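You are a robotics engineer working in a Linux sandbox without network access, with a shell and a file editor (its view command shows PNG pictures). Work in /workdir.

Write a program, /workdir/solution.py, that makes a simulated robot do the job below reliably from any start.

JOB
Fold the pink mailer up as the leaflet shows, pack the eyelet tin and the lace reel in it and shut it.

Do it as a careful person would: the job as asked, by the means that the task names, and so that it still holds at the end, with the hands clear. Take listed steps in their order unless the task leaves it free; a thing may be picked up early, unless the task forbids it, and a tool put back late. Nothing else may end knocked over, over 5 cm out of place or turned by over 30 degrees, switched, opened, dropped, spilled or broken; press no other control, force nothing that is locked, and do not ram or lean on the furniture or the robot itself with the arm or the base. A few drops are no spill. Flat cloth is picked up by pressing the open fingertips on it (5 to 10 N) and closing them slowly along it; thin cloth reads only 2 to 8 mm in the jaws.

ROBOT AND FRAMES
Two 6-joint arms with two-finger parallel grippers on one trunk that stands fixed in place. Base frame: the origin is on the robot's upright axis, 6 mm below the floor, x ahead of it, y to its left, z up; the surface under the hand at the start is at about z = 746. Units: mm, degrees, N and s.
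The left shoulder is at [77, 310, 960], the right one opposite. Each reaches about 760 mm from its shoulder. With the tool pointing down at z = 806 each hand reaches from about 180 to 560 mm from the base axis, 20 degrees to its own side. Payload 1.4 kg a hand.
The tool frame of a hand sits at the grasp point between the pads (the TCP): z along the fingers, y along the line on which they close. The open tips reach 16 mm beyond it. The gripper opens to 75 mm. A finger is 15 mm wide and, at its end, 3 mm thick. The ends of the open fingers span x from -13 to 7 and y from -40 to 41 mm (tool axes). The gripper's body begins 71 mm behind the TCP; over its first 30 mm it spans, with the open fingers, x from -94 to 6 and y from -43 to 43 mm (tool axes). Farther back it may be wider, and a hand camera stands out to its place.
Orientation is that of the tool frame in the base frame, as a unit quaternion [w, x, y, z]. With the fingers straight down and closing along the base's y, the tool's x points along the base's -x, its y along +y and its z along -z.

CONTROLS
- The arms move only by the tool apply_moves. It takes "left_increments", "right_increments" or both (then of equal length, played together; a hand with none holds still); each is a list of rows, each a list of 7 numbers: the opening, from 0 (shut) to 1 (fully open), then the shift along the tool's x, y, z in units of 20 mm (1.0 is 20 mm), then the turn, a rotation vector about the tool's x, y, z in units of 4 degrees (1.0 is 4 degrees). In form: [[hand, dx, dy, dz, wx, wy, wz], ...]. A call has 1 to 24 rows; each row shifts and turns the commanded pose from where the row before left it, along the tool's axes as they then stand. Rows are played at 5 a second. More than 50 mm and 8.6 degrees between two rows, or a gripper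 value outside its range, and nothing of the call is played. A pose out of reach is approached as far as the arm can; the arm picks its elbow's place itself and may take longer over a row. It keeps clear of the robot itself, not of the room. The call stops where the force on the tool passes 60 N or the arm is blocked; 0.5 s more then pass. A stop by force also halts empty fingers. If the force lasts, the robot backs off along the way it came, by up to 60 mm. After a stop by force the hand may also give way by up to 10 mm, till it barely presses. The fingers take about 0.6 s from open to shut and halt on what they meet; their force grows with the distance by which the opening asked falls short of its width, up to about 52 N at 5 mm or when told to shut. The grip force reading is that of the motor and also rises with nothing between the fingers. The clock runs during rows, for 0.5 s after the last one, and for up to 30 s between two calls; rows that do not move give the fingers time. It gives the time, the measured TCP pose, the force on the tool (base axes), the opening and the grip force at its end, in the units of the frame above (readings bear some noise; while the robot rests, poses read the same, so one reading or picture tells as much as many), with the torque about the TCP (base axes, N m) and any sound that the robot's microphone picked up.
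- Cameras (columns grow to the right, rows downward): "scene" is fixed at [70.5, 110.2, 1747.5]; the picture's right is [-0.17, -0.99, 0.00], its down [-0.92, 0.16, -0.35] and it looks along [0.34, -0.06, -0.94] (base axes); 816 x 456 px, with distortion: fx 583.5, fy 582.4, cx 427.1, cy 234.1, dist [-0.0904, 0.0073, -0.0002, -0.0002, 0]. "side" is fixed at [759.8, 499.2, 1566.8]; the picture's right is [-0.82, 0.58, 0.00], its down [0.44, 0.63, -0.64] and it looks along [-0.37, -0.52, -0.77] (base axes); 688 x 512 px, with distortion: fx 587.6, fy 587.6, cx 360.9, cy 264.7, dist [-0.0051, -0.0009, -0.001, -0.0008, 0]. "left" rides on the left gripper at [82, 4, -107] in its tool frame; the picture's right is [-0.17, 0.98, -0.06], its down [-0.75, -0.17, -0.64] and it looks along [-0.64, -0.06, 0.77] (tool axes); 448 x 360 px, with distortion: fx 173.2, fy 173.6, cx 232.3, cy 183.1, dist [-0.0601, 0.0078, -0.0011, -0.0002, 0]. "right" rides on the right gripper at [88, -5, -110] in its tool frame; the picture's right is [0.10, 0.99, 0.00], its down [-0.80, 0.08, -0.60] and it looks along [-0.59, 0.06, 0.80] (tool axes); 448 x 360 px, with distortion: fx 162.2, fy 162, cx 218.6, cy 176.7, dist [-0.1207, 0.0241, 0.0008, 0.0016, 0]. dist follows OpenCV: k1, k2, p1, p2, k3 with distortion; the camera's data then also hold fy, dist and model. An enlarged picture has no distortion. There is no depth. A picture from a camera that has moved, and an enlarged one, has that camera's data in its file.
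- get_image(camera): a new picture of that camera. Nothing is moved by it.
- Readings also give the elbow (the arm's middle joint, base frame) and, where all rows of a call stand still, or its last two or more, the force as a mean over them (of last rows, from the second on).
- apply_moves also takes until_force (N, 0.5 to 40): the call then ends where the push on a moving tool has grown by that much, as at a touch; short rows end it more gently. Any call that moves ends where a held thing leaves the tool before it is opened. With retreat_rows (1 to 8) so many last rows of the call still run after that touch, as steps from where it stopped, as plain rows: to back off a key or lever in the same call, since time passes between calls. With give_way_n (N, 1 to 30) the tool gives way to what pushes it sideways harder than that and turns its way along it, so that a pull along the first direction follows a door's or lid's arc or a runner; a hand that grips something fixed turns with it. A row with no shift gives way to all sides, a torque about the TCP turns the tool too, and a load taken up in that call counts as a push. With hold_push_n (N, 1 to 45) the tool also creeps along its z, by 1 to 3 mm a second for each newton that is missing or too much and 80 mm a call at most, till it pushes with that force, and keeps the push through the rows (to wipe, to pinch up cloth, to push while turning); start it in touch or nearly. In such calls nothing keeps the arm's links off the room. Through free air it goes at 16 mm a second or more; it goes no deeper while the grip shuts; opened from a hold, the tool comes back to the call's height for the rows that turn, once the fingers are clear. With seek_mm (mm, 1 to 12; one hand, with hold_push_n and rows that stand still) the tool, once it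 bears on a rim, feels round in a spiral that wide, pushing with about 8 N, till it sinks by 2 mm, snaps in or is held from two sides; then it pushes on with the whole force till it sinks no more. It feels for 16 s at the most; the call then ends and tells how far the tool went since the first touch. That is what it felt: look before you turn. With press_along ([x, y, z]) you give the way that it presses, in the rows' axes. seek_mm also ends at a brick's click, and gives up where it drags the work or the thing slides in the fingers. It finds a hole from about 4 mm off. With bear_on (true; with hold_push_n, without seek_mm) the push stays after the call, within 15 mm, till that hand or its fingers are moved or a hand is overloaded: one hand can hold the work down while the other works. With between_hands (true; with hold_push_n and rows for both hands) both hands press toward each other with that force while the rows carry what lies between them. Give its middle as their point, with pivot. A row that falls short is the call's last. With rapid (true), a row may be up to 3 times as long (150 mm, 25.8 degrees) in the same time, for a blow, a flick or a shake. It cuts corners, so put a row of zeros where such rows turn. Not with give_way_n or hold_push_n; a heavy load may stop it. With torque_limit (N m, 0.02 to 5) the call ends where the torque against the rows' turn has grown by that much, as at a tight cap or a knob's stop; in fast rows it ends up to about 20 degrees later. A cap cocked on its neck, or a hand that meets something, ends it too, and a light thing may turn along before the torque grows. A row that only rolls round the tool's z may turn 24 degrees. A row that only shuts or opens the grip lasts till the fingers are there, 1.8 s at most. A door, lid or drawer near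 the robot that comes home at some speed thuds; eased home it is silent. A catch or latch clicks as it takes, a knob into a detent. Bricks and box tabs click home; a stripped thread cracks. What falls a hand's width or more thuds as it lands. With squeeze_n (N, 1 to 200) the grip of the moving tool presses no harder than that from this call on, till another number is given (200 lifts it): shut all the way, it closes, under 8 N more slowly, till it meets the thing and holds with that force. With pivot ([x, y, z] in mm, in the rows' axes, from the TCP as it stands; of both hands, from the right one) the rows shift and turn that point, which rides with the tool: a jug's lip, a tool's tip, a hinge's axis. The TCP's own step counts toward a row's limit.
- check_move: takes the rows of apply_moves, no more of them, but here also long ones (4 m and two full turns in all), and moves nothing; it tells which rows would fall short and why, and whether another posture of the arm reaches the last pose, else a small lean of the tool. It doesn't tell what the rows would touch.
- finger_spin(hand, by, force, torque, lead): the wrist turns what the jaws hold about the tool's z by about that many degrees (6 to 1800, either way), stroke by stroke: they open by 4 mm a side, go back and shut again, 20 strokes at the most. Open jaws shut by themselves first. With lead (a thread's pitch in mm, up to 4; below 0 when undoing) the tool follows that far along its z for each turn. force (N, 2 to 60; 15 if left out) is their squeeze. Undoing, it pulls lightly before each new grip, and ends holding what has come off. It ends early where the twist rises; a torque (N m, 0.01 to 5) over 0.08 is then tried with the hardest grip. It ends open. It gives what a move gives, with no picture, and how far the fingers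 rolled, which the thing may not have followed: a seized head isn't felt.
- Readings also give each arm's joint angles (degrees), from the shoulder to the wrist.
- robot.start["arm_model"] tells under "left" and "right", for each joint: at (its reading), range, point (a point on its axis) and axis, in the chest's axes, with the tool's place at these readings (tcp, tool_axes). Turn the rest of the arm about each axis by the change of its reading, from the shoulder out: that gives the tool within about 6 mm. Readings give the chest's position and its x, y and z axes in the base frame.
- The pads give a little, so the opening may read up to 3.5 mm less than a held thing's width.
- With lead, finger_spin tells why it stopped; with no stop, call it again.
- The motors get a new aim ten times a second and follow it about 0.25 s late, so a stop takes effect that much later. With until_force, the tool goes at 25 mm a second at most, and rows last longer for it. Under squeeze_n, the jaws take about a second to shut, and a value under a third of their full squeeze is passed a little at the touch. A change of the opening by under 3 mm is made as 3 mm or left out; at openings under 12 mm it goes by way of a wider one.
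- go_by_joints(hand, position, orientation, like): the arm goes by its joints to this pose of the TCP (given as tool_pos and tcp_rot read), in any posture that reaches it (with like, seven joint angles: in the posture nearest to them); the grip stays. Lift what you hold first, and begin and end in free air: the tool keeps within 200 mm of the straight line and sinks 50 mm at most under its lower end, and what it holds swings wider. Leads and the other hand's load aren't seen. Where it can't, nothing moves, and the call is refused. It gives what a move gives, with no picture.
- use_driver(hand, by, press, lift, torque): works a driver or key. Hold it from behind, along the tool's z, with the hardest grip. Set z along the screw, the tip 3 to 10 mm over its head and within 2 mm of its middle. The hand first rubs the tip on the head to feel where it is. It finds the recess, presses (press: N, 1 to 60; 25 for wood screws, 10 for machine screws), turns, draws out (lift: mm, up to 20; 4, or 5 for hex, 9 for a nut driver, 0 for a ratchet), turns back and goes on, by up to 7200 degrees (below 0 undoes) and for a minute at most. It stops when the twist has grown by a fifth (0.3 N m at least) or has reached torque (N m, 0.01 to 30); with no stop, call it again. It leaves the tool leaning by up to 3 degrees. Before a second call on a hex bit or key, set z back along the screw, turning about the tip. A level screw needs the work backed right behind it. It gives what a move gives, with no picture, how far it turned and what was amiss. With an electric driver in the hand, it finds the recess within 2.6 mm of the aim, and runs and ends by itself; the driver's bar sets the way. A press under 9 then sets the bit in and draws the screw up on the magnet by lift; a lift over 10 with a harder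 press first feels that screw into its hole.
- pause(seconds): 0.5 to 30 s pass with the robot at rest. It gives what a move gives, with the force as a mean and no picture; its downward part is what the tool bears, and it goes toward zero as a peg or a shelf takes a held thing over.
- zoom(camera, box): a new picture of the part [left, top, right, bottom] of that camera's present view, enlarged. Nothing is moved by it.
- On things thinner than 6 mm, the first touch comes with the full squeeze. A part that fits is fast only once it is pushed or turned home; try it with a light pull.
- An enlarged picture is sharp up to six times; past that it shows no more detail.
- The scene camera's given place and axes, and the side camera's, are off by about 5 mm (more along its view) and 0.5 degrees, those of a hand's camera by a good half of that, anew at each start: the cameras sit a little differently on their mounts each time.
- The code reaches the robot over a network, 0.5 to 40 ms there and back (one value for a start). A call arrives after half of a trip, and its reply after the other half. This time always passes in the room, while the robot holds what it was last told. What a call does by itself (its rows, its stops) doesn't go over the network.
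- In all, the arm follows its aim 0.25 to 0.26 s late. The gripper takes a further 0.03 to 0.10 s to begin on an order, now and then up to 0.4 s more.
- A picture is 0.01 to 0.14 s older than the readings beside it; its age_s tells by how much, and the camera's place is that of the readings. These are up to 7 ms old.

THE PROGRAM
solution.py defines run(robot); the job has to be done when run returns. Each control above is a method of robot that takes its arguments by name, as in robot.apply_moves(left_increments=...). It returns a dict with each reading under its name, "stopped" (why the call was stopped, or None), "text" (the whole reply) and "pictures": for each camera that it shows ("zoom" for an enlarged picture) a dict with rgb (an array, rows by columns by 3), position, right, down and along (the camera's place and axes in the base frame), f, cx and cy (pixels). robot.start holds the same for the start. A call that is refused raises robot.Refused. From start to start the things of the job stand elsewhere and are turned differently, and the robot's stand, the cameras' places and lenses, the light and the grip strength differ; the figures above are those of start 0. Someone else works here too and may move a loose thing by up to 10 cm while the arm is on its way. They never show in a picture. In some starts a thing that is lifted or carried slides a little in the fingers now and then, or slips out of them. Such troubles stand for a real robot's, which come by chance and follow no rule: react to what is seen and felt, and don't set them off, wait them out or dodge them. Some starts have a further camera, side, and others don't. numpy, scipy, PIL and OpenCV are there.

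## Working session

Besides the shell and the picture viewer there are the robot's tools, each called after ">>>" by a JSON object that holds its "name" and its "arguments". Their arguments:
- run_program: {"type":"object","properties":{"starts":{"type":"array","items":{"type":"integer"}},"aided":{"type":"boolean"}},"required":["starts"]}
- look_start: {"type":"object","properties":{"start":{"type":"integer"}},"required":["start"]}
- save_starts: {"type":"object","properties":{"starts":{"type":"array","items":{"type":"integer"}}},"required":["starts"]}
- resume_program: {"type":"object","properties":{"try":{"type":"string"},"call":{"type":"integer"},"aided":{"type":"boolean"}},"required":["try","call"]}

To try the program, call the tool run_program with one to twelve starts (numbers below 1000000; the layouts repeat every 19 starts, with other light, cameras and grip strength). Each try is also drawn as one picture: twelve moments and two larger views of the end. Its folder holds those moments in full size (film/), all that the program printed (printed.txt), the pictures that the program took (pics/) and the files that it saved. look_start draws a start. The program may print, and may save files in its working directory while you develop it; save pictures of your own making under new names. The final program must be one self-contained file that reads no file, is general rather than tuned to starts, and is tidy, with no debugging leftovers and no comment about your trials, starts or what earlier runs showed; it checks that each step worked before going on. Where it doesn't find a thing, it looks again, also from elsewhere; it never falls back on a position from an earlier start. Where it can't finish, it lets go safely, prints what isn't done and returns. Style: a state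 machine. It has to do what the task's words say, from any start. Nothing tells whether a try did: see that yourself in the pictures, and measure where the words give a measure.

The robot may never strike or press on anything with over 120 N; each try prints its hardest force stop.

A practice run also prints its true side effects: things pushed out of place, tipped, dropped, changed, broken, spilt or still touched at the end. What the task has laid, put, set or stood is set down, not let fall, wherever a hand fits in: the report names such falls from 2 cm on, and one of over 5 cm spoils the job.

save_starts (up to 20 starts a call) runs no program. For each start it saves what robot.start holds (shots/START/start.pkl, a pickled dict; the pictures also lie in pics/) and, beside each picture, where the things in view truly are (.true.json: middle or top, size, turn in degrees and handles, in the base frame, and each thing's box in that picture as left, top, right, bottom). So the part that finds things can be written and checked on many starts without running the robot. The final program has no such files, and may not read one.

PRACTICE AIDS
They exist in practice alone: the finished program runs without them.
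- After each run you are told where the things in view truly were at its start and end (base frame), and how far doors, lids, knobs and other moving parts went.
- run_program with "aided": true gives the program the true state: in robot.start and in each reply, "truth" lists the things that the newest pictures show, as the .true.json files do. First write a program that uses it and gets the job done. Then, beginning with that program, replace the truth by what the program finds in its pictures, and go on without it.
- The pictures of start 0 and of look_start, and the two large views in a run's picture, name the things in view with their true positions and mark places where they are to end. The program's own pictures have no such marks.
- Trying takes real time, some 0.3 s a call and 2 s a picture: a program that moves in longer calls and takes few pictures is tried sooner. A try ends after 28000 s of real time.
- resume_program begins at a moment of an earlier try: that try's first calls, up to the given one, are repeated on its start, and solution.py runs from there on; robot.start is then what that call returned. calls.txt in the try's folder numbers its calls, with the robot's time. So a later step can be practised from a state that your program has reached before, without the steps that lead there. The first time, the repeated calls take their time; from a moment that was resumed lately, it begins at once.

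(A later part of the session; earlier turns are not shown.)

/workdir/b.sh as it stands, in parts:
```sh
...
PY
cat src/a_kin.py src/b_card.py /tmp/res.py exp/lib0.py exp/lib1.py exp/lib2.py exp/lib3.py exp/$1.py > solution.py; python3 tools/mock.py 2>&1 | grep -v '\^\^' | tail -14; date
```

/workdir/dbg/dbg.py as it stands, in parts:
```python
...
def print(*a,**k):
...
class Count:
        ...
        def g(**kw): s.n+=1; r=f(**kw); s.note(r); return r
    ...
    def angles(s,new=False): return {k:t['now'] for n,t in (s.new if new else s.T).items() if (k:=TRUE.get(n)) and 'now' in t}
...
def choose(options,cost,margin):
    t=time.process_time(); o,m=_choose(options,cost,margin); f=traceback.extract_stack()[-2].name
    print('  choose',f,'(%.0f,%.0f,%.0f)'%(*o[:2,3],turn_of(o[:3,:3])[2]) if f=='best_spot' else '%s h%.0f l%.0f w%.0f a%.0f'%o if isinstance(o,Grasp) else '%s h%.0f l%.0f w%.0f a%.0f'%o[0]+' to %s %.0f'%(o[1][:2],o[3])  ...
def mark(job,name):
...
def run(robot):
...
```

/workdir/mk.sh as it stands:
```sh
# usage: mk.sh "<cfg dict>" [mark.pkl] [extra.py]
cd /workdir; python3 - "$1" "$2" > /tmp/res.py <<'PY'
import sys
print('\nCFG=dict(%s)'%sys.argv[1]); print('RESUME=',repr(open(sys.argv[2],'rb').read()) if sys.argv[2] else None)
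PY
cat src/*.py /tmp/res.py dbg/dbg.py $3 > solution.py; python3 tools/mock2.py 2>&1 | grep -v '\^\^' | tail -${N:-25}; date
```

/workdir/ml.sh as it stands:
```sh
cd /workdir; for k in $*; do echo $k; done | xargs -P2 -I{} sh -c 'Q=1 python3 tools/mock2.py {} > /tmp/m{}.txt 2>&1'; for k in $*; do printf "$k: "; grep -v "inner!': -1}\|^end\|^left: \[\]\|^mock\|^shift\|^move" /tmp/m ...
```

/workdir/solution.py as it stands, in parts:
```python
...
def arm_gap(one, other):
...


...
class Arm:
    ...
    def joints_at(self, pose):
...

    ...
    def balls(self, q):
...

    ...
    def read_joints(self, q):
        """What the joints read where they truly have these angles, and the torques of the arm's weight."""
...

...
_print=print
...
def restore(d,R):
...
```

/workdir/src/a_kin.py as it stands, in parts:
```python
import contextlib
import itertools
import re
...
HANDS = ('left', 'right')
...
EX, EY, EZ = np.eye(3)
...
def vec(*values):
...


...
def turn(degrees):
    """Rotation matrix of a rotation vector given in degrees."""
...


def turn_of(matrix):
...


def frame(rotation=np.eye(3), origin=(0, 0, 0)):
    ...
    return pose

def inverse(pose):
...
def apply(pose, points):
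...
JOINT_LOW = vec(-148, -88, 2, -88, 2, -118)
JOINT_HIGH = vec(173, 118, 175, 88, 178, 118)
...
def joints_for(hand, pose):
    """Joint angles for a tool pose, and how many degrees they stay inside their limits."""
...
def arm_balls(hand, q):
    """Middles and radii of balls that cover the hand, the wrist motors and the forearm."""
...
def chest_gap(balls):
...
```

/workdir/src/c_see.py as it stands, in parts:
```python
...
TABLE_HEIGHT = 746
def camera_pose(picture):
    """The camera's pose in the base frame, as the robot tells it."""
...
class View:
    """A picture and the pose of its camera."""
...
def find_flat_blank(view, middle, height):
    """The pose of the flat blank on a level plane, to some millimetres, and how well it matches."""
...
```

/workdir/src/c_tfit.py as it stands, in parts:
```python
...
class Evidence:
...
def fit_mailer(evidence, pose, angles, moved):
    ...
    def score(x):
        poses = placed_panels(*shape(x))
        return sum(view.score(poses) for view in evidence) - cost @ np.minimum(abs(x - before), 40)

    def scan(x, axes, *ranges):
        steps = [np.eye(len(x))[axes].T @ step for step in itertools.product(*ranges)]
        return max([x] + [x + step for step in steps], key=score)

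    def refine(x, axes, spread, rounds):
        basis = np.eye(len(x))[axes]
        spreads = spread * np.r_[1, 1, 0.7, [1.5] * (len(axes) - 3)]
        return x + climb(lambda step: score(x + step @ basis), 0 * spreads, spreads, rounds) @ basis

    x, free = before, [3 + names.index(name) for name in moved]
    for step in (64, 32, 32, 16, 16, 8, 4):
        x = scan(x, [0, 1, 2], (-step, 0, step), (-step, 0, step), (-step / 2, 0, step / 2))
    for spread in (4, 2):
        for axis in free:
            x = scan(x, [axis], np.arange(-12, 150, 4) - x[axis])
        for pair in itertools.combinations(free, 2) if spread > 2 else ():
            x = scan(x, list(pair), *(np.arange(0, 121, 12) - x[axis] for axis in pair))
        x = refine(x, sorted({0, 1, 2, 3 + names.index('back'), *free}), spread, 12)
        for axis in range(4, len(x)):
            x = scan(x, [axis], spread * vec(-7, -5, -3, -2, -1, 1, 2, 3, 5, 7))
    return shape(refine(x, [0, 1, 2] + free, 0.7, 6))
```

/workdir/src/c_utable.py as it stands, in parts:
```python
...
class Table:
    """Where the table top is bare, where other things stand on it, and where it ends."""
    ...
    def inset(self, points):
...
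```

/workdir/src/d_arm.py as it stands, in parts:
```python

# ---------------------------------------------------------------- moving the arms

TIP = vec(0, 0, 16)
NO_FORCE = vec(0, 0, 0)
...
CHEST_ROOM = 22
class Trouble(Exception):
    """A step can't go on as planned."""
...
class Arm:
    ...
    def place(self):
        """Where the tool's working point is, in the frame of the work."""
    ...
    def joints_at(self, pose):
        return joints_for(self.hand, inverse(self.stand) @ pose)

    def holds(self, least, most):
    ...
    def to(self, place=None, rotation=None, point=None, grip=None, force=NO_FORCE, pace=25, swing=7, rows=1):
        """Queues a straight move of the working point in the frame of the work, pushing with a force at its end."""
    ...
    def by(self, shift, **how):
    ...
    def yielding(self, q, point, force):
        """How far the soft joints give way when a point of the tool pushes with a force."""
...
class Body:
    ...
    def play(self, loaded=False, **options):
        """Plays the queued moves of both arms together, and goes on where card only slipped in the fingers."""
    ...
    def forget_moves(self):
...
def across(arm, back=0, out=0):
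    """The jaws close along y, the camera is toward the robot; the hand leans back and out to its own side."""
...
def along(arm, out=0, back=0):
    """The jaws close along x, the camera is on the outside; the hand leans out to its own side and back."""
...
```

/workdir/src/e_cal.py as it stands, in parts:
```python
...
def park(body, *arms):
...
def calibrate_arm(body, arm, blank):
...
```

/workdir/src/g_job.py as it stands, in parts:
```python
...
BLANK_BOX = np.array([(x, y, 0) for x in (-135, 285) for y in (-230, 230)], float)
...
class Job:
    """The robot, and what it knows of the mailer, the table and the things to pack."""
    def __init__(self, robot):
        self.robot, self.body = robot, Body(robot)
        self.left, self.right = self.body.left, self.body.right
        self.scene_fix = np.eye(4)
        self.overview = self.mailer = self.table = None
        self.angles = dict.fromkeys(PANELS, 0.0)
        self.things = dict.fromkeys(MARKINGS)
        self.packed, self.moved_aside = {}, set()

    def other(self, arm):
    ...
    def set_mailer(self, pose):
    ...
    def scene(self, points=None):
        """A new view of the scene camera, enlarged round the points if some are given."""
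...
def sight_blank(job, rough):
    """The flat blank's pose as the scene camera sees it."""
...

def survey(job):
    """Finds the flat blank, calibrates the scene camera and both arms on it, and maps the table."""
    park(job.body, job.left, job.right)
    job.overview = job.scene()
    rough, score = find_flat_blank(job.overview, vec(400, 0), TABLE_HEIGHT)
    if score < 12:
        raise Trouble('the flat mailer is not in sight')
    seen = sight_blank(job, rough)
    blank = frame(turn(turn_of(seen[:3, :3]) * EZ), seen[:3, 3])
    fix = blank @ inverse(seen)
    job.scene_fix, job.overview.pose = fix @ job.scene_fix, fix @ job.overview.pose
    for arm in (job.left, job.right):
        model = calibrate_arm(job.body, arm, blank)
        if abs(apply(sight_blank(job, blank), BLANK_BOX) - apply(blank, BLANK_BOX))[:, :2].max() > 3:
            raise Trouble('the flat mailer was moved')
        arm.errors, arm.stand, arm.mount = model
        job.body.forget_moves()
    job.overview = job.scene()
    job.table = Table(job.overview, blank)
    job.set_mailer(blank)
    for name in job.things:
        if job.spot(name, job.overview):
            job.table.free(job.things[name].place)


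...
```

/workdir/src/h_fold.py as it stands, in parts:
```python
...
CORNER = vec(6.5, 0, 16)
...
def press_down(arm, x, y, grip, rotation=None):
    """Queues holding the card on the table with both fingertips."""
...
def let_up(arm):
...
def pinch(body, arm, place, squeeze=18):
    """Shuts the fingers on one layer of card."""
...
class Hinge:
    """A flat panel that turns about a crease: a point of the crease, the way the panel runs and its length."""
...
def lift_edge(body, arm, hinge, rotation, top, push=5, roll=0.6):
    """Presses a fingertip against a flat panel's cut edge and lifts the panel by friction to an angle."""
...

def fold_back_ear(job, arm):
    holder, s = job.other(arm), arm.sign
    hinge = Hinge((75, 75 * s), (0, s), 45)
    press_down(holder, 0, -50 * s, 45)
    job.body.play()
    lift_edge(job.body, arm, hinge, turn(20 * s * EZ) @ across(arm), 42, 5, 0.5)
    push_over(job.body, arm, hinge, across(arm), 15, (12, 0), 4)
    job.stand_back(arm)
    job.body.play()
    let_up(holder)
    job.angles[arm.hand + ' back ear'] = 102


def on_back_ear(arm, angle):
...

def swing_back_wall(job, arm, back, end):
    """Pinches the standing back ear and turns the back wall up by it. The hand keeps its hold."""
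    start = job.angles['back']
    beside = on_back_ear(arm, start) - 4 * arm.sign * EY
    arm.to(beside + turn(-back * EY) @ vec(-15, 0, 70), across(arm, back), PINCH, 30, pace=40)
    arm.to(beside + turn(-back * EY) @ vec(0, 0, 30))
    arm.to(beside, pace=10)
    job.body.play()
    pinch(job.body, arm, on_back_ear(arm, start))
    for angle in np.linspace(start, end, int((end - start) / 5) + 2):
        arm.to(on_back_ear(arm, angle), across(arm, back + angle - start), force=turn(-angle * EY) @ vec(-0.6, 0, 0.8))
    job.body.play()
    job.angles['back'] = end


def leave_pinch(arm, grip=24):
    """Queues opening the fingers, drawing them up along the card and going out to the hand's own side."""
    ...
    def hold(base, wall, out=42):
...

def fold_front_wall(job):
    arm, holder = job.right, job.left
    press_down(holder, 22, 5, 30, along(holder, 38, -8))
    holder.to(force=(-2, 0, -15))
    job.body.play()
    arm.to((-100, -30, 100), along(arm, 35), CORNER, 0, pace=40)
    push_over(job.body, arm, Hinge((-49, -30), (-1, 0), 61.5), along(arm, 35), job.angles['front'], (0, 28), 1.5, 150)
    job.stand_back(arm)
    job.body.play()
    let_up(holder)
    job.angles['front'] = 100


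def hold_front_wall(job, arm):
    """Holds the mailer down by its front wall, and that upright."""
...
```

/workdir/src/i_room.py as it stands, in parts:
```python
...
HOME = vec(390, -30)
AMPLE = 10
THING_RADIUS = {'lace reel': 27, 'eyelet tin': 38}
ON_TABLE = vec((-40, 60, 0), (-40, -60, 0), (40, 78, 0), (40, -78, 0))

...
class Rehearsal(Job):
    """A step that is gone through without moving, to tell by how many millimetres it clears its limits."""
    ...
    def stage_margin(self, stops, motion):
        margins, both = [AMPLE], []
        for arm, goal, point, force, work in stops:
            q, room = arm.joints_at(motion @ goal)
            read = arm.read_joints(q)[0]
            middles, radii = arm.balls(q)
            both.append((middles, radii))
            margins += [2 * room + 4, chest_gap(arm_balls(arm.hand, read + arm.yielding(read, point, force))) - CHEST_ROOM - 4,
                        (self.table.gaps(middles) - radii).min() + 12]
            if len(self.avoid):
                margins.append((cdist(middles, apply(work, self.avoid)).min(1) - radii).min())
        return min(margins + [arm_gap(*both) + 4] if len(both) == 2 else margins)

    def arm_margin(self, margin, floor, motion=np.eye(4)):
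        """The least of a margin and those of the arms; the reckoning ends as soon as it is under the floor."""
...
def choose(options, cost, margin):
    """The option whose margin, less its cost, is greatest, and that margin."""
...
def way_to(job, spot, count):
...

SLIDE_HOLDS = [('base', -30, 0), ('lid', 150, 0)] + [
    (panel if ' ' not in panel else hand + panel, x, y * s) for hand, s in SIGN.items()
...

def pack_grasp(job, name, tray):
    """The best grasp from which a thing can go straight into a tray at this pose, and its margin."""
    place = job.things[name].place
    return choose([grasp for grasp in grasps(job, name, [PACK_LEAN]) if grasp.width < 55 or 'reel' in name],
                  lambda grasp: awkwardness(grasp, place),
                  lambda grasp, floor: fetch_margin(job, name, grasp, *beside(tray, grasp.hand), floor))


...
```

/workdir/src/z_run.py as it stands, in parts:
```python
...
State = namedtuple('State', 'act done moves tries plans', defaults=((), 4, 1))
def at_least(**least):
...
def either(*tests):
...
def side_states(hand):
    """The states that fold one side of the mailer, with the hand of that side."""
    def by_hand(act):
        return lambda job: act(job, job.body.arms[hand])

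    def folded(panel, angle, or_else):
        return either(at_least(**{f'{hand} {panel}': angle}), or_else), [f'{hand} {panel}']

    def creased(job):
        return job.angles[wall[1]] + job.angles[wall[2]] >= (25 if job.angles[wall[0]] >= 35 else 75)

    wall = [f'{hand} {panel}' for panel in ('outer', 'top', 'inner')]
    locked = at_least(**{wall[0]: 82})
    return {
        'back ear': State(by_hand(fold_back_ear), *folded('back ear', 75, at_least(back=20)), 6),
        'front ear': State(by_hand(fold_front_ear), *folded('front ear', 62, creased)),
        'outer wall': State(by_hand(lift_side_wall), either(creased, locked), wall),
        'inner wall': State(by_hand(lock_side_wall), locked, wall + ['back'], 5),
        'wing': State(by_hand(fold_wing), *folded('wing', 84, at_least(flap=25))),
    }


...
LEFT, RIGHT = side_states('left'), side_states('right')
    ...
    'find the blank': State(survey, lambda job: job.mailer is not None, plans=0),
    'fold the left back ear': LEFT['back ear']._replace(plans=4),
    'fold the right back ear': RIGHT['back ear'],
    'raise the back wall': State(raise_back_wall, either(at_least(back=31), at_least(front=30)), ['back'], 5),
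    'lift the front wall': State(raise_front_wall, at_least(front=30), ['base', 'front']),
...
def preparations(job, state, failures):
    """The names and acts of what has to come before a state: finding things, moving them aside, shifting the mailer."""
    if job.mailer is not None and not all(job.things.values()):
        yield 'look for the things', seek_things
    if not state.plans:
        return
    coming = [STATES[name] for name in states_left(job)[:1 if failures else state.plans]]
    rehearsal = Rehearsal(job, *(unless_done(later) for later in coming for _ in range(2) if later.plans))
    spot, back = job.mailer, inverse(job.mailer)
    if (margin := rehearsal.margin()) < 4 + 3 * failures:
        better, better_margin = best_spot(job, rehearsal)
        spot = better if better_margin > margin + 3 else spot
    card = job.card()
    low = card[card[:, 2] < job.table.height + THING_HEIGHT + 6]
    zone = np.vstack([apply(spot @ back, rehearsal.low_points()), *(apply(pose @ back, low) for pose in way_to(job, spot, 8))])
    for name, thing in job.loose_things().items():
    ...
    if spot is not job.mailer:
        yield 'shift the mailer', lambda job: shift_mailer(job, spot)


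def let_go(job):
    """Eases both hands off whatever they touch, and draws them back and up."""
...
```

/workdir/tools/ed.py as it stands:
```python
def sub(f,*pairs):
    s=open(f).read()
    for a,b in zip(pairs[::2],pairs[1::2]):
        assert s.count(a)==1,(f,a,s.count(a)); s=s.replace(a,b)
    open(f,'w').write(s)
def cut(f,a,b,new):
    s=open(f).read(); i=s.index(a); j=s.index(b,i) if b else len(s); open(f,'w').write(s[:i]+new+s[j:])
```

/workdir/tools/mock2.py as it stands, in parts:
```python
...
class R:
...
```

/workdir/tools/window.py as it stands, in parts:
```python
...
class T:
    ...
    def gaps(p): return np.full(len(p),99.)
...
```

```bash
cd /workdir && cat > /tmp/e.py <<'EOF'
exec(open('tools/ed.py').read())
sub('src/d_arm.py','''        return joints_for(self.hand, inverse(self.stand) @ pose)
''','''        """Joint angles for a pose, and how far they and their readings stay inside their limits."""
        q, room = joints_for(self.hand, inverse(self.stand) @ pose)
        return q, min(room, *(q - self.errors[0] - JOINT_LOW), *(JOINT_HIGH - q + self.errors[0]))
''')
sub('src/c_tfit.py','''        return sum(view.score(poses) for view in evidence) - cost @ np.minimum(abs(x - before), 40)
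''','''        overbent = abs(x[3:] - np.clip(x[3:], -16, 150)).sum()
        return sum(view.score(poses) for view in evidence) - cost @ np.minimum(abs(x - before), 40) - 500 * overbent
''','''    x, free = before, [3 + names.index(name) for name in moved]
    for step in (64, 32, 32, 16, 16, 8, 4):
''','''    x, (base, back, *free) = before, [3 + names.index(name) for name in ('base', 'back', *moved)]
    for step in (64, 32, 32, 16, 16, 8, 4):
        x = scan(x, [base], vec(0, x[back]) - x[base])
''','''        x = refine(x, sorted({0, 1, 2, 3 + names.index('back'), *free}), spread, 12)
''','''        x = scan(x, [base], vec(0, x[back]) - x[base])
        x = refine(x, sorted({0, 1, 2, back, *free, *[base] * int(x[base] > 5)}), spread, 12)
''')
sub('src/h_fold.py','''def fold_back_ear(job, arm):
    holder, s = job.other(arm), arm.sign
    hinge = Hinge((75, 75 * s), (0, s), 45)
    press_down(holder, 0, -50 * s, 45)
    job.body.play()
    lift_edge(job.body, arm, hinge, turn(20 * s * EZ) @ across(arm), 42, 5, 0.5)
''','''def fold_back_ear(job, arm, hold=(0, 50), heading=0, yaw=20):
    """The other hand holds the blank down at a place on its own side. Heading and yaw turn it and the working hand."""
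    holder, s = job.other(arm), arm.sign
    hinge = Hinge((75, 75 * s), (0, s), 45)
    press_down(holder, hold[0], -hold[1] * s, 45, turn(heading * EZ) @ along(holder, 38))
    job.body.play()
    lift_edge(job.body, arm, hinge, turn(yaw * s * EZ) @ across(arm), 42, 5, 0.5)
''','''def swing_back_wall(job, arm, back, end):
    """Pinches the standing back ear and turns the back wall up by it. The hand keeps its hold."""
    start = job.angles['back']
    beside = on_back_ear(arm, start) - 4 * arm.sign * EY
''','''def take_back_ear(job, arm, back):
    beside = on_back_ear(arm, job.angles['back']) - 4 * arm.sign * EY
''','''    pinch(job.body, arm, on_back_ear(arm, start))
''','''    pinch(job.body, arm, on_back_ear(arm, job.angles['back']))


def swing_back_wall(job, arm, back, end):
    """Pinches the standing back ear and turns the back wall up by it. The hand keeps its hold."""
    start = job.angles['back']
    take_back_ear(job, arm, back)
''','''def fold_front_wall(job):
    arm, holder = job.right, job.left
    press_down(holder, 22, 5, 30, along(holder, 38, -8))
    holder.to(force=(-2, 0, -15))
    job.body.play()
''','''def hold_base(job, arm):
    press_down(arm, 22, 5, 30, along(arm, 38, -8))
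    arm.to(force=(-2, 0, -15))
    job.body.play()
    job.angles['base'] = 0


def set_base_down(job):
    hold_base(job, job.left)
    let_up(job.left)


def fold_front_wall(job):
    arm, holder = job.right, job.left
    hold_base(job, holder)
''')
sub('src/i_room.py','''            margins += [2 * room + 4, chest_gap(arm_balls(arm.hand, read + arm.yielding(read, point, force))) - CHEST_ROOM - 4,
                        (self.table.gaps(middles) - radii).min() + 12]
''','''            margins += [2 * room + 4, q[2] - LEAST_ELBOW, (self.table.gaps(middles) - radii).min() + 12,
                        chest_gap(arm_balls(arm.hand, read + arm.yielding(read, point, force))) - CHEST_ROOM - 4]
''','AMPLE = 10\n','AMPLE = 10\nLEAST_ELBOW = 46\n')
cut('src/i_room.py','SLIDE_HOLDS =','\n\n# ----------------------------------------------------------------','''def pull_blank(job, spot):
    """Draws the flat blank nearer, with the fingertips on the table behind its side walls."""
    arms = job.left, job.right
    for arm in arms:
        arm.to((64, 170 * arm.sign, 90), across(arm, 30), CORNER, 0, pace=40)
        arm.to((64, 170 * arm.sign, 8))
    job.body.play()
    for arm in arms:
        arm.to((62, 170 * arm.sign, -2), force=-EZ, pace=3)
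        arm.to((45, 170 * arm.sign, -3), force=(-3, 0, -6), pace=4)
    for pose in way_to(job, spot, 4):
        job.set_mailer(pose)
        for arm in arms:
            arm.to((45, 170 * arm.sign, -3), force=(-3, 0, -6), pace=7)
        job.body.play()
    for arm in arms:
        arm.to(arm.place() + 8 * EX, rows=2)
        let_up(arm)


def fold_first_ear(job):
    """Folds the back ear that is easier to reach where the blank lies, or first draws the blank nearer."""
    def cost(option):
        (_, hold, heading, yaw), pull = option
        return hold[0] / 30 + abs(heading) / 15 + abs(yaw - 20) / 12 + (pull and 5 + pull / 30)

    def margin(option, floor):
        spot = job.mailer @ frame(origin=-option[1] * EX)
        on_table = job.table.inset(apply(spot, ON_TABLE)).min() if option[1] else AMPLE
        return rehearsal(*option[0]).arm_margin(on_table, floor, spot @ inverse(job.mailer))

    @functools.cache
    def rehearsal(hand, *stance):
        return Rehearsal(job, lambda dry: fold_back_ear(dry, dry.arms[hand], *stance))

    stances = itertools.product(HANDS, ((0, 50), (30, 70), (80, 60)), (0, -20, 20, -40, 40), (20, -20))
    ((hand, *stance), pull), _ = choose(itertools.product(stances, (0, 40, 60, 80, 100, 130)), cost, margin)
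    if pull:
        pull_blank(job, job.mailer @ frame(origin=-pull * EX))
    else:
        fold_back_ear(job, job.body.arms[hand], *stance)


def slide_mailer(job, spot, hand, lean):
    """Slides the mailer over the table by its front wall or, with the hand leaning back, by a back ear."""
    arm = job.body.arms[hand]
    if lean is None:
        hold_front_wall(job, arm)
    else:
        take_back_ear(job, arm, lean)
    arm.by(4 * EZ, rows=2)
    held = inverse(job.mailer) @ arm.goal
    for pose in way_to(job, spot, 4):
        job.set_mailer(pose)
        arm.to(apply(held, arm.point), held[:3, :3], pace=8, swing=2)
    arm.by(-3 * EZ, rows=2)
    job.body.play()
    leave_pinch(arm)


def handles(job):
    """The ways to take hold of the mailer."""
    if job.angles['front'] > 70:
        return [(hand, None) for hand in HANDS]
    return [(hand, lean) for hand in HANDS for lean in (0, 15, 30) if job.angles[hand + ' back ear'] > 70]


def shift_mailer(job, spot):
    handle, _ = choose(handles(job), lambda handle: (handle[1] or 0) / 15,
                       lambda handle, floor: Rehearsal(job, lambda dry: slide_mailer(dry, spot, *handle)).arm_margin(AMPLE, floor))
    slide_mailer(job, spot, *handle)
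''')
sub('src/a_kin.py','import itertools','import functools\nimport itertools')
cut('src/g_job.py','def survey(job)','    job.overview = job.scene()\n    job.table','''def calibrate(job, rough):
    """Calibrates the scene camera and both arms on the flat blank."""
    park(job.body, job.left, job.right)
    seen = sight_blank(job, rough)
    blank = frame(turn(turn_of(seen[:3, :3]) * EZ), (*seen[:2, 3], (rough if job.table else seen)[2, 3]))
    fix = blank @ inverse(seen)
    job.scene_fix, job.overview.pose = fix @ job.scene_fix, fix @ job.overview.pose
    for arm in (job.left, job.right):
        model = calibrate_arm(job.body, arm, blank)
        if abs(apply(sight_blank(job, blank), BLANK_BOX) - apply(blank, BLANK_BOX))[:, :2].max() > 3:
            raise Trouble('the flat mailer was moved')
        arm.errors, arm.stand, arm.mount = model
        job.body.forget_moves()
    job.calibrated_at = blank[:3, 3]
    return blank


def survey(job):
    """Finds the flat blank, calibrates on it, and maps the table."""
    park(job.body, job.left, job.right)
    job.overview = job.scene()
    rough, score = find_flat_blank(job.overview, vec(400, 0), TABLE_HEIGHT)
    if score < 12:
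        raise Trouble('the flat mailer is not in sight')
    blank = calibrate(job, rough)
''')
sub('src/g_job.py','self.overview = self.mailer = self.table = None','self.overview = self.mailer = self.table = self.calibrated_at = None')
sub('src/z_run.py','''    'fold the left back ear': LEFT['back ear']._replace(plans=4),
    'fold the right back ear': RIGHT['back ear'],
''','''    'fold a first ear': State(fold_first_ear, either(LEFT['back ear'].done, RIGHT['back ear'].done),
                              ['left back ear', 'right back ear'], 8),
    'fold the left back ear': LEFT['back ear'],
    'fold the right back ear': RIGHT['back ear'],
    'set the base down': State(set_base_down, lambda job: job.angles['base'] < 10, ['base'], 6, 0),
''',"at_least(back=20)), 6),","at_least(back=20)), 6, 3),",
'''    if (margin := rehearsal.margin()) < 4 + 3 * failures:''','''    if handles(job) and (margin := rehearsal.margin()) < 4 + 3 * failures:''',
'''        yield 'shift the mailer', lambda job: shift_mailer(job, spot)
''','''        yield 'shift the mailer', lambda job: shift_mailer(job, spot)
    if job.angles['back'] < 8 and np.linalg.norm(job.mailer[:3, 3] - job.calibrated_at) > 70:
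        yield 'calibrate anew', lambda job: calibrate(job, job.mailer)
''')
EOF
python3 /tmp/e.py; cat tools/mock2.py; python3 -V; N=40 sh mk.sh ""
```

```text
"""dry run of solution.py: kinematic checks and clearances. args: layout number or mark.pkl"""
import sys,pickle,os,traceback,json,glob; sys.path[:0]=['/workdir','/workdir/tools']; ARG=(sys.argv[1:] or ['3'])[0]; PK=os.path.abspath(ARG) if 'pkl' in ARG else None; K=0 if PK else int(ARG); os.chdir('/tmp'); os.environ['OMP_NUM_THREADS']='1'
import solution as S, numpy as np, hand as H
from scipy.spatial.transform import Rotation
if PK: S.RESUME=open(PK,'rb').read()
QUIET=os.environ.get('Q')
S.print=lambda *a,**k: print(*a) if a[0] in('TROUBLE','  choose') or ': ' in a[0] else None
class R:
    Refused=FloatingPointError
    def __init__(s):
        s.start=pickle.load(open(f'/workdir/shots/{K}/start.pkl','rb')); s.r={k:v for k,v in s.start.items() if k!='pictures'}; s.r['text']=''; s.T={h:S.reading(s.r,h) for h in S.HANDS}; s.t=0
    def apply_moves(s,**k):
        s.r=dict(s.r); s.t+=.5+.2*max(len(k.get(h+'_increments',[])) for h in S.HANDS)
        for h,a in S.JOB.body.arms.items():
            T=S.chain(h,a.q)[0]; q=Rotation.from_matrix(T[:3,:3]).as_quat(); s.r[h+'_tcp_rot']=[q[3],*q[:3]]; s.r[h+'_tool_pos']=T[:3,3]; s.r[h+'_gripper_width']=a.grip or (46 if 'pack' in S.CUR else 0)
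        return s.r
    def pause(s,seconds): s.t+=seconds; return s.r
    def get_image(s,**k): return dict(s.r,pictures=s.start['pictures'])
    def zoom(s,camera,box): return dict(s.r,pictures={'zoom':s.start['pictures'][camera]})
_p=S._play; SEEN=set()
def play(b,**o):
    job=S.JOB; worst={}; paths=[[q for *_,q in a.queue] or [a.q] for a in b.arms.values()]
    for i in range(max(map(len,paths))): worst['arms']=min(worst.get('arms',99),S.arm_gap(*(a.balls(2*q-a.read_joints(q)[0]) for a,p in zip(b.arms.values(),paths) for q in [p[min(i,len(p)-1)]])))
    for h,a in b.arms.items():
        for e in a.queue:
            aim,g,q=e; qt=q+(a.errors*S.error_causes(h,q)).sum(0); P=S.inverse(job.mailer)@a.stand@S.chain(h,qt)[0]; qa,room=S.joints_for(h,aim); fast=id(aim) in FAST
            m=H.gaps(P,round(g/3)*3,job.angles,tip=17 if fast else -10) if fast or not QUIET else {'low':99}; m['low']-=15; m['chest']=S.chest_gap(S.arm_balls(h,qa))-22; m['room']=room+3
            mid,rad=a.balls(qt); m['clutter']=(job.table.gaps(mid)-rad).min()+12
            for k,v in m.items(): k=h[0]+' '+k+'!'*(fast and k in S.PANELS); worst[k]=min(worst.get(k,99),v)
    w={k:round(v) for k,v in worst.items() if v<3 and (S.CUR,k) not in SEEN}; SEEN.update((S.CUR,k) for k in w)
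    if w: print('  warn',' '.join('%s:%d'%(f.name,f.lineno) for f in traceback.extract_stack() if f.name not in('play','<module>','run','<lambda>','work','perform')),w)
    _p(b,**o)
FAST={}; _to=S.Arm.to
def to(a,*x,**k):
    n=len(a.queue); _to(a,*x,**k)
    if k.get('pace')==40 and type(a) is S.Arm: FAST.update({id(e[0]):e for e in a.queue[n:]})
S.Arm.to=to
S._play=play; S.Body.check_apart=lambda s:None; S.Arm.holds=lambda *a:True; S.peek=lambda *a:None; S.mark=lambda j,n:(None if QUIET and n in S.STATES else print(n),setattr(S,'CUR',n))
S.Job.see_mailer=lambda j,m:(j.mailer,j.angles,[None]); S.find_thing=lambda v,t,n,*a:S.JOB.things[n]
def survey(job):
    th={t['name']:t for f in glob.glob(f'/workdir/shots/{K}/pics/*.true.json') for t in json.load(open(f))['things']}; m=th['pink mailer']; v=job.overview=job.scene()
    M,_=S.find_flat_blank(v,S.vec(400,0),m['centre'][2]); job.table=S.Table(v,M); job.set_mailer(M)
    for n in job.things: t=job.things[n]=S.Thing(1,S.vec(*(th[n]['centre']+M[:3,3]-m['centre'])[:2],job.table.height),th[n]['yaw'],1); job.table.free(t.place)
    S.park(job.body,job.left,job.right)
S.STATES['find the blank']=S.STATES['find the blank']._replace(act=survey)
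r=R(); S.run(r); print('mock time',round(r.t))
Python 3.13.15
find the blank
  choose fold_first_ear (('right', (0, 50), 0, 20), 0) m=10 0s
move the eyelet tin aside
  choose set_aside left h-23 l30 w42 a10 to [610. 230.] -7 m=10 0s
  choose fold_first_ear (('right', (0, 50), 0, 20), 0) m=10 0s
Traceback (most recent call last):
  File "/workdir/tools/mock2.py", line 46, in <module>
    r=R(); S.run(r); print('mock time',round(r.t))
  File "/workdir/solution.py", line 2220, in run
    try: work(job); mark(job,'end'); _print('left:',states_left(job)[:1],short(R.angles()))
  File "/workdir/solution.py", line 2080, in work
    for step, act in preparations(job, state, tries[name]):
  File "/workdir/solution.py", line 2042, in preparations
    if job.angles['back'] < 8 and np.linalg.norm(job.mailer[:3, 3] - job.calibrated_at) > 70:
                                                 ~~~~~~~~~~~~~~~~~~^~~~~~~~~~~~~~~~~~~
TypeError: unsupported operand type(s) for -: 'float' and 'NoneType'
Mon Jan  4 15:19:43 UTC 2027
```

```bash
cd /workdir && python3 - <<'EOF'
exec(open('tools/ed.py').read())
sub('tools/mock2.py',"job.set_mailer(M)\n","job.set_mailer(M); job.calibrated_at=M[:3,3]\n","r=R(); S.run(r)","S.calibrate=lambda job,m:setattr(job,'calibrated_at',m[:3,3])\nr=R(); S.run(r)")
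sub('dbg/dbg.py',"    print('  choose',f,","    if any(g.name=='preparations' for g in traceback.extract_stack()) and f!='best_spot': return o,m\n    print('  choose',f,")
EOF
sed -i 's/s\/shift_mailer\.\*m=\/shift m=\/;/s\/shift_mailer\/shift\/;s\/fold_first_ear\/\/;/' ml.sh; N=3 sh mk.sh ""; time sh ml.sh 0 1 2 3 4 5 6 7 8 9 10 11 12 13 14 15 16 17 18 | sed 's/left/L/g;s/right/R/g;s/, /,/g;s/pack_grasp//g;s/set_aside/sa/g' | cut -c1-900
```

```text
end
left: [] 
mock time 663
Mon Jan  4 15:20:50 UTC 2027
0:  ((R,(0,50),0,20),0);(330,-30,5) m=9;shift (R,0);(410,-30,-5);sa R h15 l38 w49 a0 to [ 650. -220.] -7;(410,-30,-5);shift (L,15); L h-42 l35 w42 a0; R h-2 l35 w49 a0;(390,-30,-5);shift (L,None);
1: sa R h30 l30 w49 a0 to [ 500. -290.] 8; ((L,(0,50),0,20),0);(330,70,-20) m=-15;shift (L,0);(370,-70,0) m=-20;  warn fold_back_ear:1139 lift_edge:1082 {r clutter: -7};(340,50,-20) m=-9;shift (L,0);(340,50,-20) m=-9;(350,90,-20) m=3;sa L h-50 l30 w42 a0 to [360. 360.] 2;(350,90,-20) m=3;shift (L,0);(350,90,-20) m=3;(300,70,-5) m=-3;shift (L,0);(300,70,-5) m=-2;  warn raise_front_wall:1216 {r chest: 3};(440,-70,0) m=-18;sa R h1 l30 w49 a0 to [ 510. -330.] 8;(440,-70,0) m=-18;shift (R,15);(440,-70,0) m=-18;  warn fold_front_wall:1247 hold_base:1236 {l clutter: 1};(430,70,20) m=-1;shift (L,None);(440,90,10) m=-2;  warn fold_front_ear:1330 sweep_flat:1311 lead:1283 {r clutter: 2};(440,50,10) m=-2;raise the L outer wall: the L hand would come too near the chest;TROUBLE 44 0 [(lift_side_wall,arm.to(under + (0,45 * s,8)))];  warn let_go:2207 let_go:2058 {l room: 3};(440,50,10) m=-2;raise the L
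2: sa R h-9 l30 w49 a0 to [ 510. -340.] 7;sa R h59 l38 w42 a0 to [ 620. -290.] 1; ((R,(0,50),0,20),0);(330,-30,5) m=9;shift (R,0);calibrate anew;(410,-70,-5);shift (R,0); R h1 l35 w42 a0; R h-5 l35 w49 a0;(390,-30,0);shift (L,None);
3: sa L h-23 l30 w42 a10 to [610. 230.] -7; ((R,(0,50),0,20),0);(340,-30,0) m=4;shift (R,0);(350,-30,0);shift (L,0);(390,-110,0) m=6 9s;shift (R,0);  warn lock_side_wall:1463 roll_side_wall:1423 {arms: 2}; L h-7 l35 w42 a0; R h-3 l35 w49 a0;(390,-30,0);shift (L,None);
4: sa R h10 l30 w49 a0 to [ 510. -280.] 8; ((L,(0,50),0,20),80) m=4;calibrate anew; ((R,(0,50),0,20),0);(350,-10,-5) m=4;shift (R,0);(350,-10,-5) m=4;(360,-50,0);shift (R,0);(410,-30,-5);shift (L,15); None m=-inf;sa L h-30 l45 w60 a0 to [620. 240.] 4 m=8; L h39 l35 w42 a0; R h3 l35 w49 a0;(380,-30,0);shift (L,None);
5: sa R h40 l30 w49 a0 to [ 520. -280.] 5; ((L,(30,70),0,20),0);(340,-70,0) 4s;shift (L,15);calibrate anew;(410,-30,-5);shift (R,0) m=9; L h-57 l35 w42 a0; R h2 l35 w49 a0;(380,-30,0);shift (L,None);
6: sa L h14 l45 w42 a10 to [630. 330.] -7; ((L,(0,50),-20,20),0);(380,10,-20);shift (L,15);calibrate anew;(410,-30,-5);shift (L,15); L h3 l35 w42 a0; L h15 l35 w49 a0;(380,-30,0);shift (L,None);
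7:  ((R,(0,50),0,20),0) m=-8;fold a first ear: the R hand would come too near the chest;TROUBLE 45 0 [(,fold_back_ear(job,job.body.arms[hand],*stance)),(fold_back_ear,push_over(job.body,arm,hinge,across(arm),15,(12,0),4)),(push_over,arm.to(edge + 10 * way))]; ((R,(0,50),0,20),0) m=-8;fold a first ear: the R hand would come too near the chest;TROUBLE 45 0 [(,fold_back_ear(job,job.body.arms[hand],*stance)),(fold_back_ear,push_over(job.body,arm,hinge,across(arm),15,(12,0),4)),(push_over,arm.to(edge + 10 * way))]; ((R,(0,50),0,20),0) m=-8;fold a first ear: the R hand would come too near the chest;TROUBLE 45 0 [(,fold_back_ear(job,job.body.arms[hand],*stance)),(fold_back_ear,push_over(job.body,arm,hinge,across(arm),15,(12,0),4)),(push_over,arm.to(edge + 10 * way))]; ((R,(0,50),0,20),0) m=-8;fold a first ear: the R hand would come too near the chest;TROUBLE 45 0 [(,fold_back_ear(job,job.body.a
8: sa L h-42 l38 w60 a0 to [540. 360.] 0; ((L,(0,50),0,20),0);(360,-10,-10);shift (L,15);calibrate anew;(380,-10,-5) m=8;shift (R,0); L h52 l35 w42 a0; L h15 l35 w49 a0;
9: sa R h96 l38 w42 a0 to [ 610. -340.] 1; ((R,(0,50),0,20),0);(330,-30,5);shift (R,0);calibrate anew;(410,-90,0) m=8;shift (R,0); R h-4 l35 w42 a0; R h-15 l35 w49 a0;(390,-30,0);shift (L,None);
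10: sa R h17 l38 w49 a0 to [ 500. -290.] 8; ((L,(0,50),0,20),100);calibrate anew; ((L,(0,50),0,20),0);(350,-50,0);shift (L,15);calibrate anew;(410,-30,-5);shift (L,15); L h35 l35 w42 a20 m=-3;sa L h45 l45 w42 a10 to [530. 220.] 7 m=8; L h-10 l35 w42 a0; R h1 l35 w49 a0;(380,-30,0);shift (L,None);
11: sa L h-21 l45 w49 a0 to [620. 170.] 4; ((R,(0,50),0,20),40); ((R,(0,50),0,20),0);(310,-30,15) m=6;shift (R,0);calibrate anew;(310,-30,15) m=6;(410,-70,15) m=-1 5s;sa R h9 l30 w42 a0 to [ 510. -320.] 8;(410,-70,15) m=-1 6s;shift (L,15);(410,-70,10) m=-2 4s;(420,-50,-10);shift (L,None);(440,-50,-20);shift (L,None);(430,-50,-10);shift (L,None); R h7 l35 w42 a10; L h-13 l35 w49 a0;(390,-30,0);shift (L,None);(390,-50,0);shift (L,None);
12: sa L h-1 l38 w42 a0 to [620. 160.] 3; ((R,(0,50),0,20),0);(330,-30,5);shift (R,0);(400,-30,-5);shift (R,0); L h-14 l35 w42 a0; R h50 l35 w49 a0;
13: sa R h-39 l30 w42 a0 to [ 530. -220.] 5; ((L,(0,50),0,20),0);(350,-10,-10);shift (L,15);calibrate anew;(380,-10,-5) m=7;shift (R,0); R h10 l35 w42 a0; L h3 l35 w49 a0;
14:  ((L,(0,50),0,20),0);(340,-30,0);shift (L,0);calibrate anew;(410,-30,-5);sa R h109 l30 w42 a0 to [ 500. -290.] 9;(410,-30,-5);shift (L,15); R h1 l35 w42 a0; L h-3 l35 w49 a0;(380,-30,0);shift (L,None);
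15: sa R h20 l10 w49 a0 to [ 290. -310.] -1;TROUBLE 74.9 0 [(sa,over(arm,place,heading,grasp.lean,0,pace=7)),(over,arm.to(place + (low + height) * EZ,turn(heading * EZ) @ across(arm,l)];  warn let_go:2207 let_go:2058 {l room: 3};sa R h20 l10 w49 a0 to [ 290. -310.] -1;TROUBLE 81.9 0 [(sa,over(arm,place,heading,grasp.lean,0,pace=7)),(over,arm.to(place + (low + height) * EZ,turn(heading * EZ) @ across(arm,l)];sa R h20 l10 w49 a0 to [ 290. -310.] -1;TROUBLE 88.9 0 [(sa,over(arm,place,heading,grasp.lean,0,pace=7)),(over,arm.to(place + (low + height) * EZ,turn(heading * EZ) @ across(arm,l)];sa L h-6 l45 w42 a0 to [420. 200.] -31; ((R,(30,70),40,20),0) m=6;(340,-30,0) m=-8 12s;sa R h20 l10 w49 a0 to [ 290. -310.] -1;TROUBLE 45 0 [(sa,over(arm,place,heading,grasp.lean,0,pace=7)),(over,arm.to(place + (low + height) * EZ,turn(heading * EZ) @ across(arm,l)];(340,-30,0) m=-8 13s;sa R h20 l10 w49 a0
16: sa R h9 l30 w49 a0 to [ 570. -260.] 6; ((L,(0,50),0,20),80) m=9;calibrate anew; ((L,(0,50),0,20),0) m=9;(360,-50,-5);shift (L,15);(410,-30,-5);shift (R,0) m=9; L h20 l35 w42 a0; R h4 l35 w49 a0;(380,-30,0);shift (L,None);
17: sa R h14 l30 w49 a0 to [ 500. -290.] 9; ((L,(0,50),0,20),0);(350,-50,0);shift (L,15);calibrate anew;(410,-30,-5);shift (L,15); L h-8 l35 w42 a0; R h1 l35 w49 a0;(380,-30,0);shift (L,None);
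18:  ((R,(0,50),0,20),0);(340,10,-10) m=3;shift (R,0);(340,10,-10) m=2;calibrate anew;(340,10,-10) m=2;(360,30,-20);shift (R,0);(330,10,-10);shift (L,0);(370,70,0) m=-3 6s;shift (L,0);(370,70,0) m=-3 6s;(360,70,-10) m=7;shift (L,None);(380,70,0);shift (L,None); L h-106 l35 w42 a20 m=2; R h6 l35 w49 a0;(380,-30,0);shift (L,None);
real	6m8.080s
user	11m53.984s
sys	0m3.342s
```

```bash
cd /workdir && cat > tools/first.py <<'EOF'
import sys,pickle,glob; sys.path[:0]=['/workdir']; import solution as S, numpy as np
from solution import *
class R: pass
S.print=lambda *a,**k:None
def load(f): return restore(pickle.load(open(f,'rb')),R())
def parts(r):
    w={}
    for stops in r.stages:
        both=[]
        for arm,goal,point,force,work in stops:
            q,room=arm.joints_at(goal); read=arm.read_joints(q)[0]; b=arm.balls(q); both.append(b)
            for k,v in dict(room=2*room+4,elbow=q[2]-46,clut=(r.table.gaps(b[0])-b[1]).min()+12,chest=chest_gap(arm_balls(arm.hand,read+arm.yielding(read,point,force)))-26).items(): w[arm.hand[0]+k]=min(w.get(arm.hand[0]+k,99),v)
        if len(both)==2: w['arms']=min(w.get('arms',99),arm_gap(*both)+4)
    return {k:round(v) for k,v in w.items() if v<10}
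if __name__=='__main__':
    job=load(sys.argv[1]); S._print(job.mailer[:3,3])
    for h in HANDS:
        for st in [((0,50),0,20),((0,50),0,-20),((80,60),20,20),((80,60),40,45),((80,60),40,60)]:
            S._print(h,st,parts(Rehearsal(job,lambda d:fold_back_ear(d,d.arms[h],*st))))
EOF
ls runs/07*start7/*.pkl; python3 tools/first.py $(ls runs/07*start7/mark*.pkl | tail -1)
```

```text
runs/070_start7/mark_000.pkl
runs/070_start7/mark_038.pkl
runs/070_start7/mark_074.pkl
runs/070_start7/mark_110.pkl
runs/070_start7/mark_146.pkl
runs/071_start7/look_055.pkl
runs/071_start7/mark_000.pklTraceback (most recent call last):
  File "/workdir/tools/first.py", line 16, in <module>
    job=load(sys.argv[1]); S._print(job.mailer[:3,3])
  File "/workdir/tools/first.py", line 5, in load
    def load(f): return restore(pickle.load(open(f,'rb')),R())
                        ~~~~~~~^^^^^^^^^^^^^^^^^^^^^^^^^^^^^^^
  File "/workdir/solution.py", line 2192, in restore
    job.things={k:t and Thing(*t) for k,t in d['things'].items()}; T=job.table=Table.__new__(Table); T.height=d['table'][0]; T.clutter,off=(cv2.imdecode(m,0) for m in d['table'][1:]); T.from_clutter,T.from_edge=distance_from(T.clutter),distance_from(off)
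                                                                                                              ~~~~~~~~~~^^^
TypeError: 'NoneType' object is not subscriptable
```

```bash
cd /workdir && cat > /tmp/f7.py <<'EOF'
import sys; sys.path[:0]=['/workdir','/workdir/tools']
from first import *
for K,z in ((7,740),(15,740),(12,740),(5,740)):
    r=R(); r.start=pickle.load(open(f'/workdir/shots/{K}/start.pkl','rb')); job=Job(r); r.T={}; p=r.start['pictures']['scene']; v=View(p,camera_pose(p))
    M,_=find_flat_blank(v,vec(400,0),z); job.table=Table(v,M); job.set_mailer(M); S._print(K,M[:3,3])
    for h in HANDS:
        for st in [((0,50),0,20),((0,50),0,-20),((80,60),20,20),((80,60),40,45),((80,60),40,60)]:
            S._print(h,st,parts(Rehearsal(job,lambda d:fold_back_ear(d,d.arms[h],*st))))
EOF
python3 /tmp/f7.py
```

```text
7 [284. -68. 740.]
left ((0, 50), 0, 20) {'rchest': -70, 'lroom': -11, 'lelbow': -32}
left ((0, 50), 0, -20) {'rchest': -70, 'lroom': -14, 'lelbow': -32}
left ((80, 60), 20, 20) {'lroom': -11, 'lelbow': -32}
left ((80, 60), 40, 45) {'lroom': -8, 'lelbow': -32}
left ((80, 60), 40, 60) {'lroom': -8, 'lelbow': -32}
right ((0, 50), 0, 20) {'rchest': -4}
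right ((0, 50), 0, -20) {'rchest': -4}
right ((80, 60), 20, 20) {'rchest': -4}
right ((80, 60), 40, 45) {'rchest': -4}
right ((80, 60), 40, 60) {'rroom': -9, 'rchest': -4, 'arms': 8}
15 [436.  24. 740.]
left ((0, 50), 0, 20) {'lroom': -116, 'lelbow': -32, 'arms': 8}
left ((0, 50), 0, -20) {'lroom': -116, 'lelbow': -32, 'arms': 1}
left ((80, 60), 20, 20) {'lroom': -116, 'lelbow': -32}
left ((80, 60), 40, 45) {'rclut': -13, 'lroom': -116, 'lelbow': -32, 'arms': 6}
left ((80, 60), 40, 60) {'rclut': -13, 'lroom': -116, 'lelbow': -32, 'arms': 6}
right ((0, 50), 0, 20) {'lroom': -42, 'lelbow': -32, 'rclut': -7}
right ((0, 50), 0, -20) {'lroom': -42, 'lelbow': -32, 'relbow': 3, 'rclut': -7}
right ((80, 60), 20, 20) {'lroom': -55, 'lelbow': -32, 'rclut': -7}
right ((80, 60), 40, 45) {'lroom': -11, 'lelbow': -32, 'rroom': -7, 'rclut': -11}
right ((80, 60), 40, 60) {'lroom': -11, 'lelbow': -32, 'rroom': -39, 'rclut': -13, 'arms': 8}
12 [348. -56. 740.]
left ((0, 50), 0, 20) {'rchest': -26, 'lroom': -67, 'lelbow': -32}
left ((0, 50), 0, -20) {'rchest': -26, 'lroom': -64, 'lelbow': -32}
left ((80, 60), 20, 20) {'lroom': -67, 'lelbow': -32}
left ((80, 60), 40, 45) {'lroom': -64, 'lelbow': -32}
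left ((80, 60), 40, 60) {'lroom': -64, 'lelbow': -32}
right ((0, 50), 0, 20) {}
right ((0, 50), 0, -20) {}
right ((80, 60), 20, 20) {'lroom': 7, 'lelbow': -9}
right ((80, 60), 40, 45) {}
right ((80, 60), 40, 60) {'rroom': -16, 'arms': 8}
5 [232. 116. 740.]
left ((0, 50), 0, 20) {'rchest': -13}
left ((0, 50), 0, -20) {'rchest': -13}
left ((80, 60), 20, 20) {}
left ((80, 60), 40, 45) {'arms': 1}
left ((80, 60), 40, 60) {'arms': 1}
right ((0, 50), 0, 20) {'lchest': -11}
right ((0, 50), 0, -20) {'lchest': -11, 'relbow': 3}
right ((80, 60), 20, 20) {}
right ((80, 60), 40, 45) {'lchest': -21}
right ((80, 60), 40, 60) {'lchest': -21, 'arms': 8}
```

```bash
cd /workdir && cat > /tmp/e.py <<'EOF'
exec(open('tools/ed.py').read())
sub('src/h_fold.py','heading=0, yaw=20):','heading=0, back=0):','"""The other hand holds the blank down at a place on its own side. Heading and yaw turn it and the working hand."""',
'"""The other hand, turned by a heading, holds the blank down at a place on its own side."""','turn(yaw * s * EZ)','turn(20 * s * EZ)','hinge, across(arm), 15, (12, 0), 4)','hinge, across(arm, back), 15, (12, 0), 4)')
sub('src/i_room.py','''        (_, hold, heading, yaw), pull = option
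        return hold[0] / 30 + abs(heading) / 15 + abs(yaw - 20) / 12 + (pull and 5 + pull / 30)''','''        (_, hold, heading, back), pull = option
        return hold[0] / 30 + abs(heading) / 20 + abs(back) / 4 + (pull and 5 + pull / 30)''',
'(0, -20, 20, -40, 40), (20, -20))','(0, -25, 25, -50, 50), (0, -10, 12))')
EOF
python3 /tmp/e.py; N=3 sh mk.sh "trace=['shift','first','lift the front'],cams=('own',)"
```

```text
end
left: [] 
mock time 663
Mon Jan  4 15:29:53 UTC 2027
```

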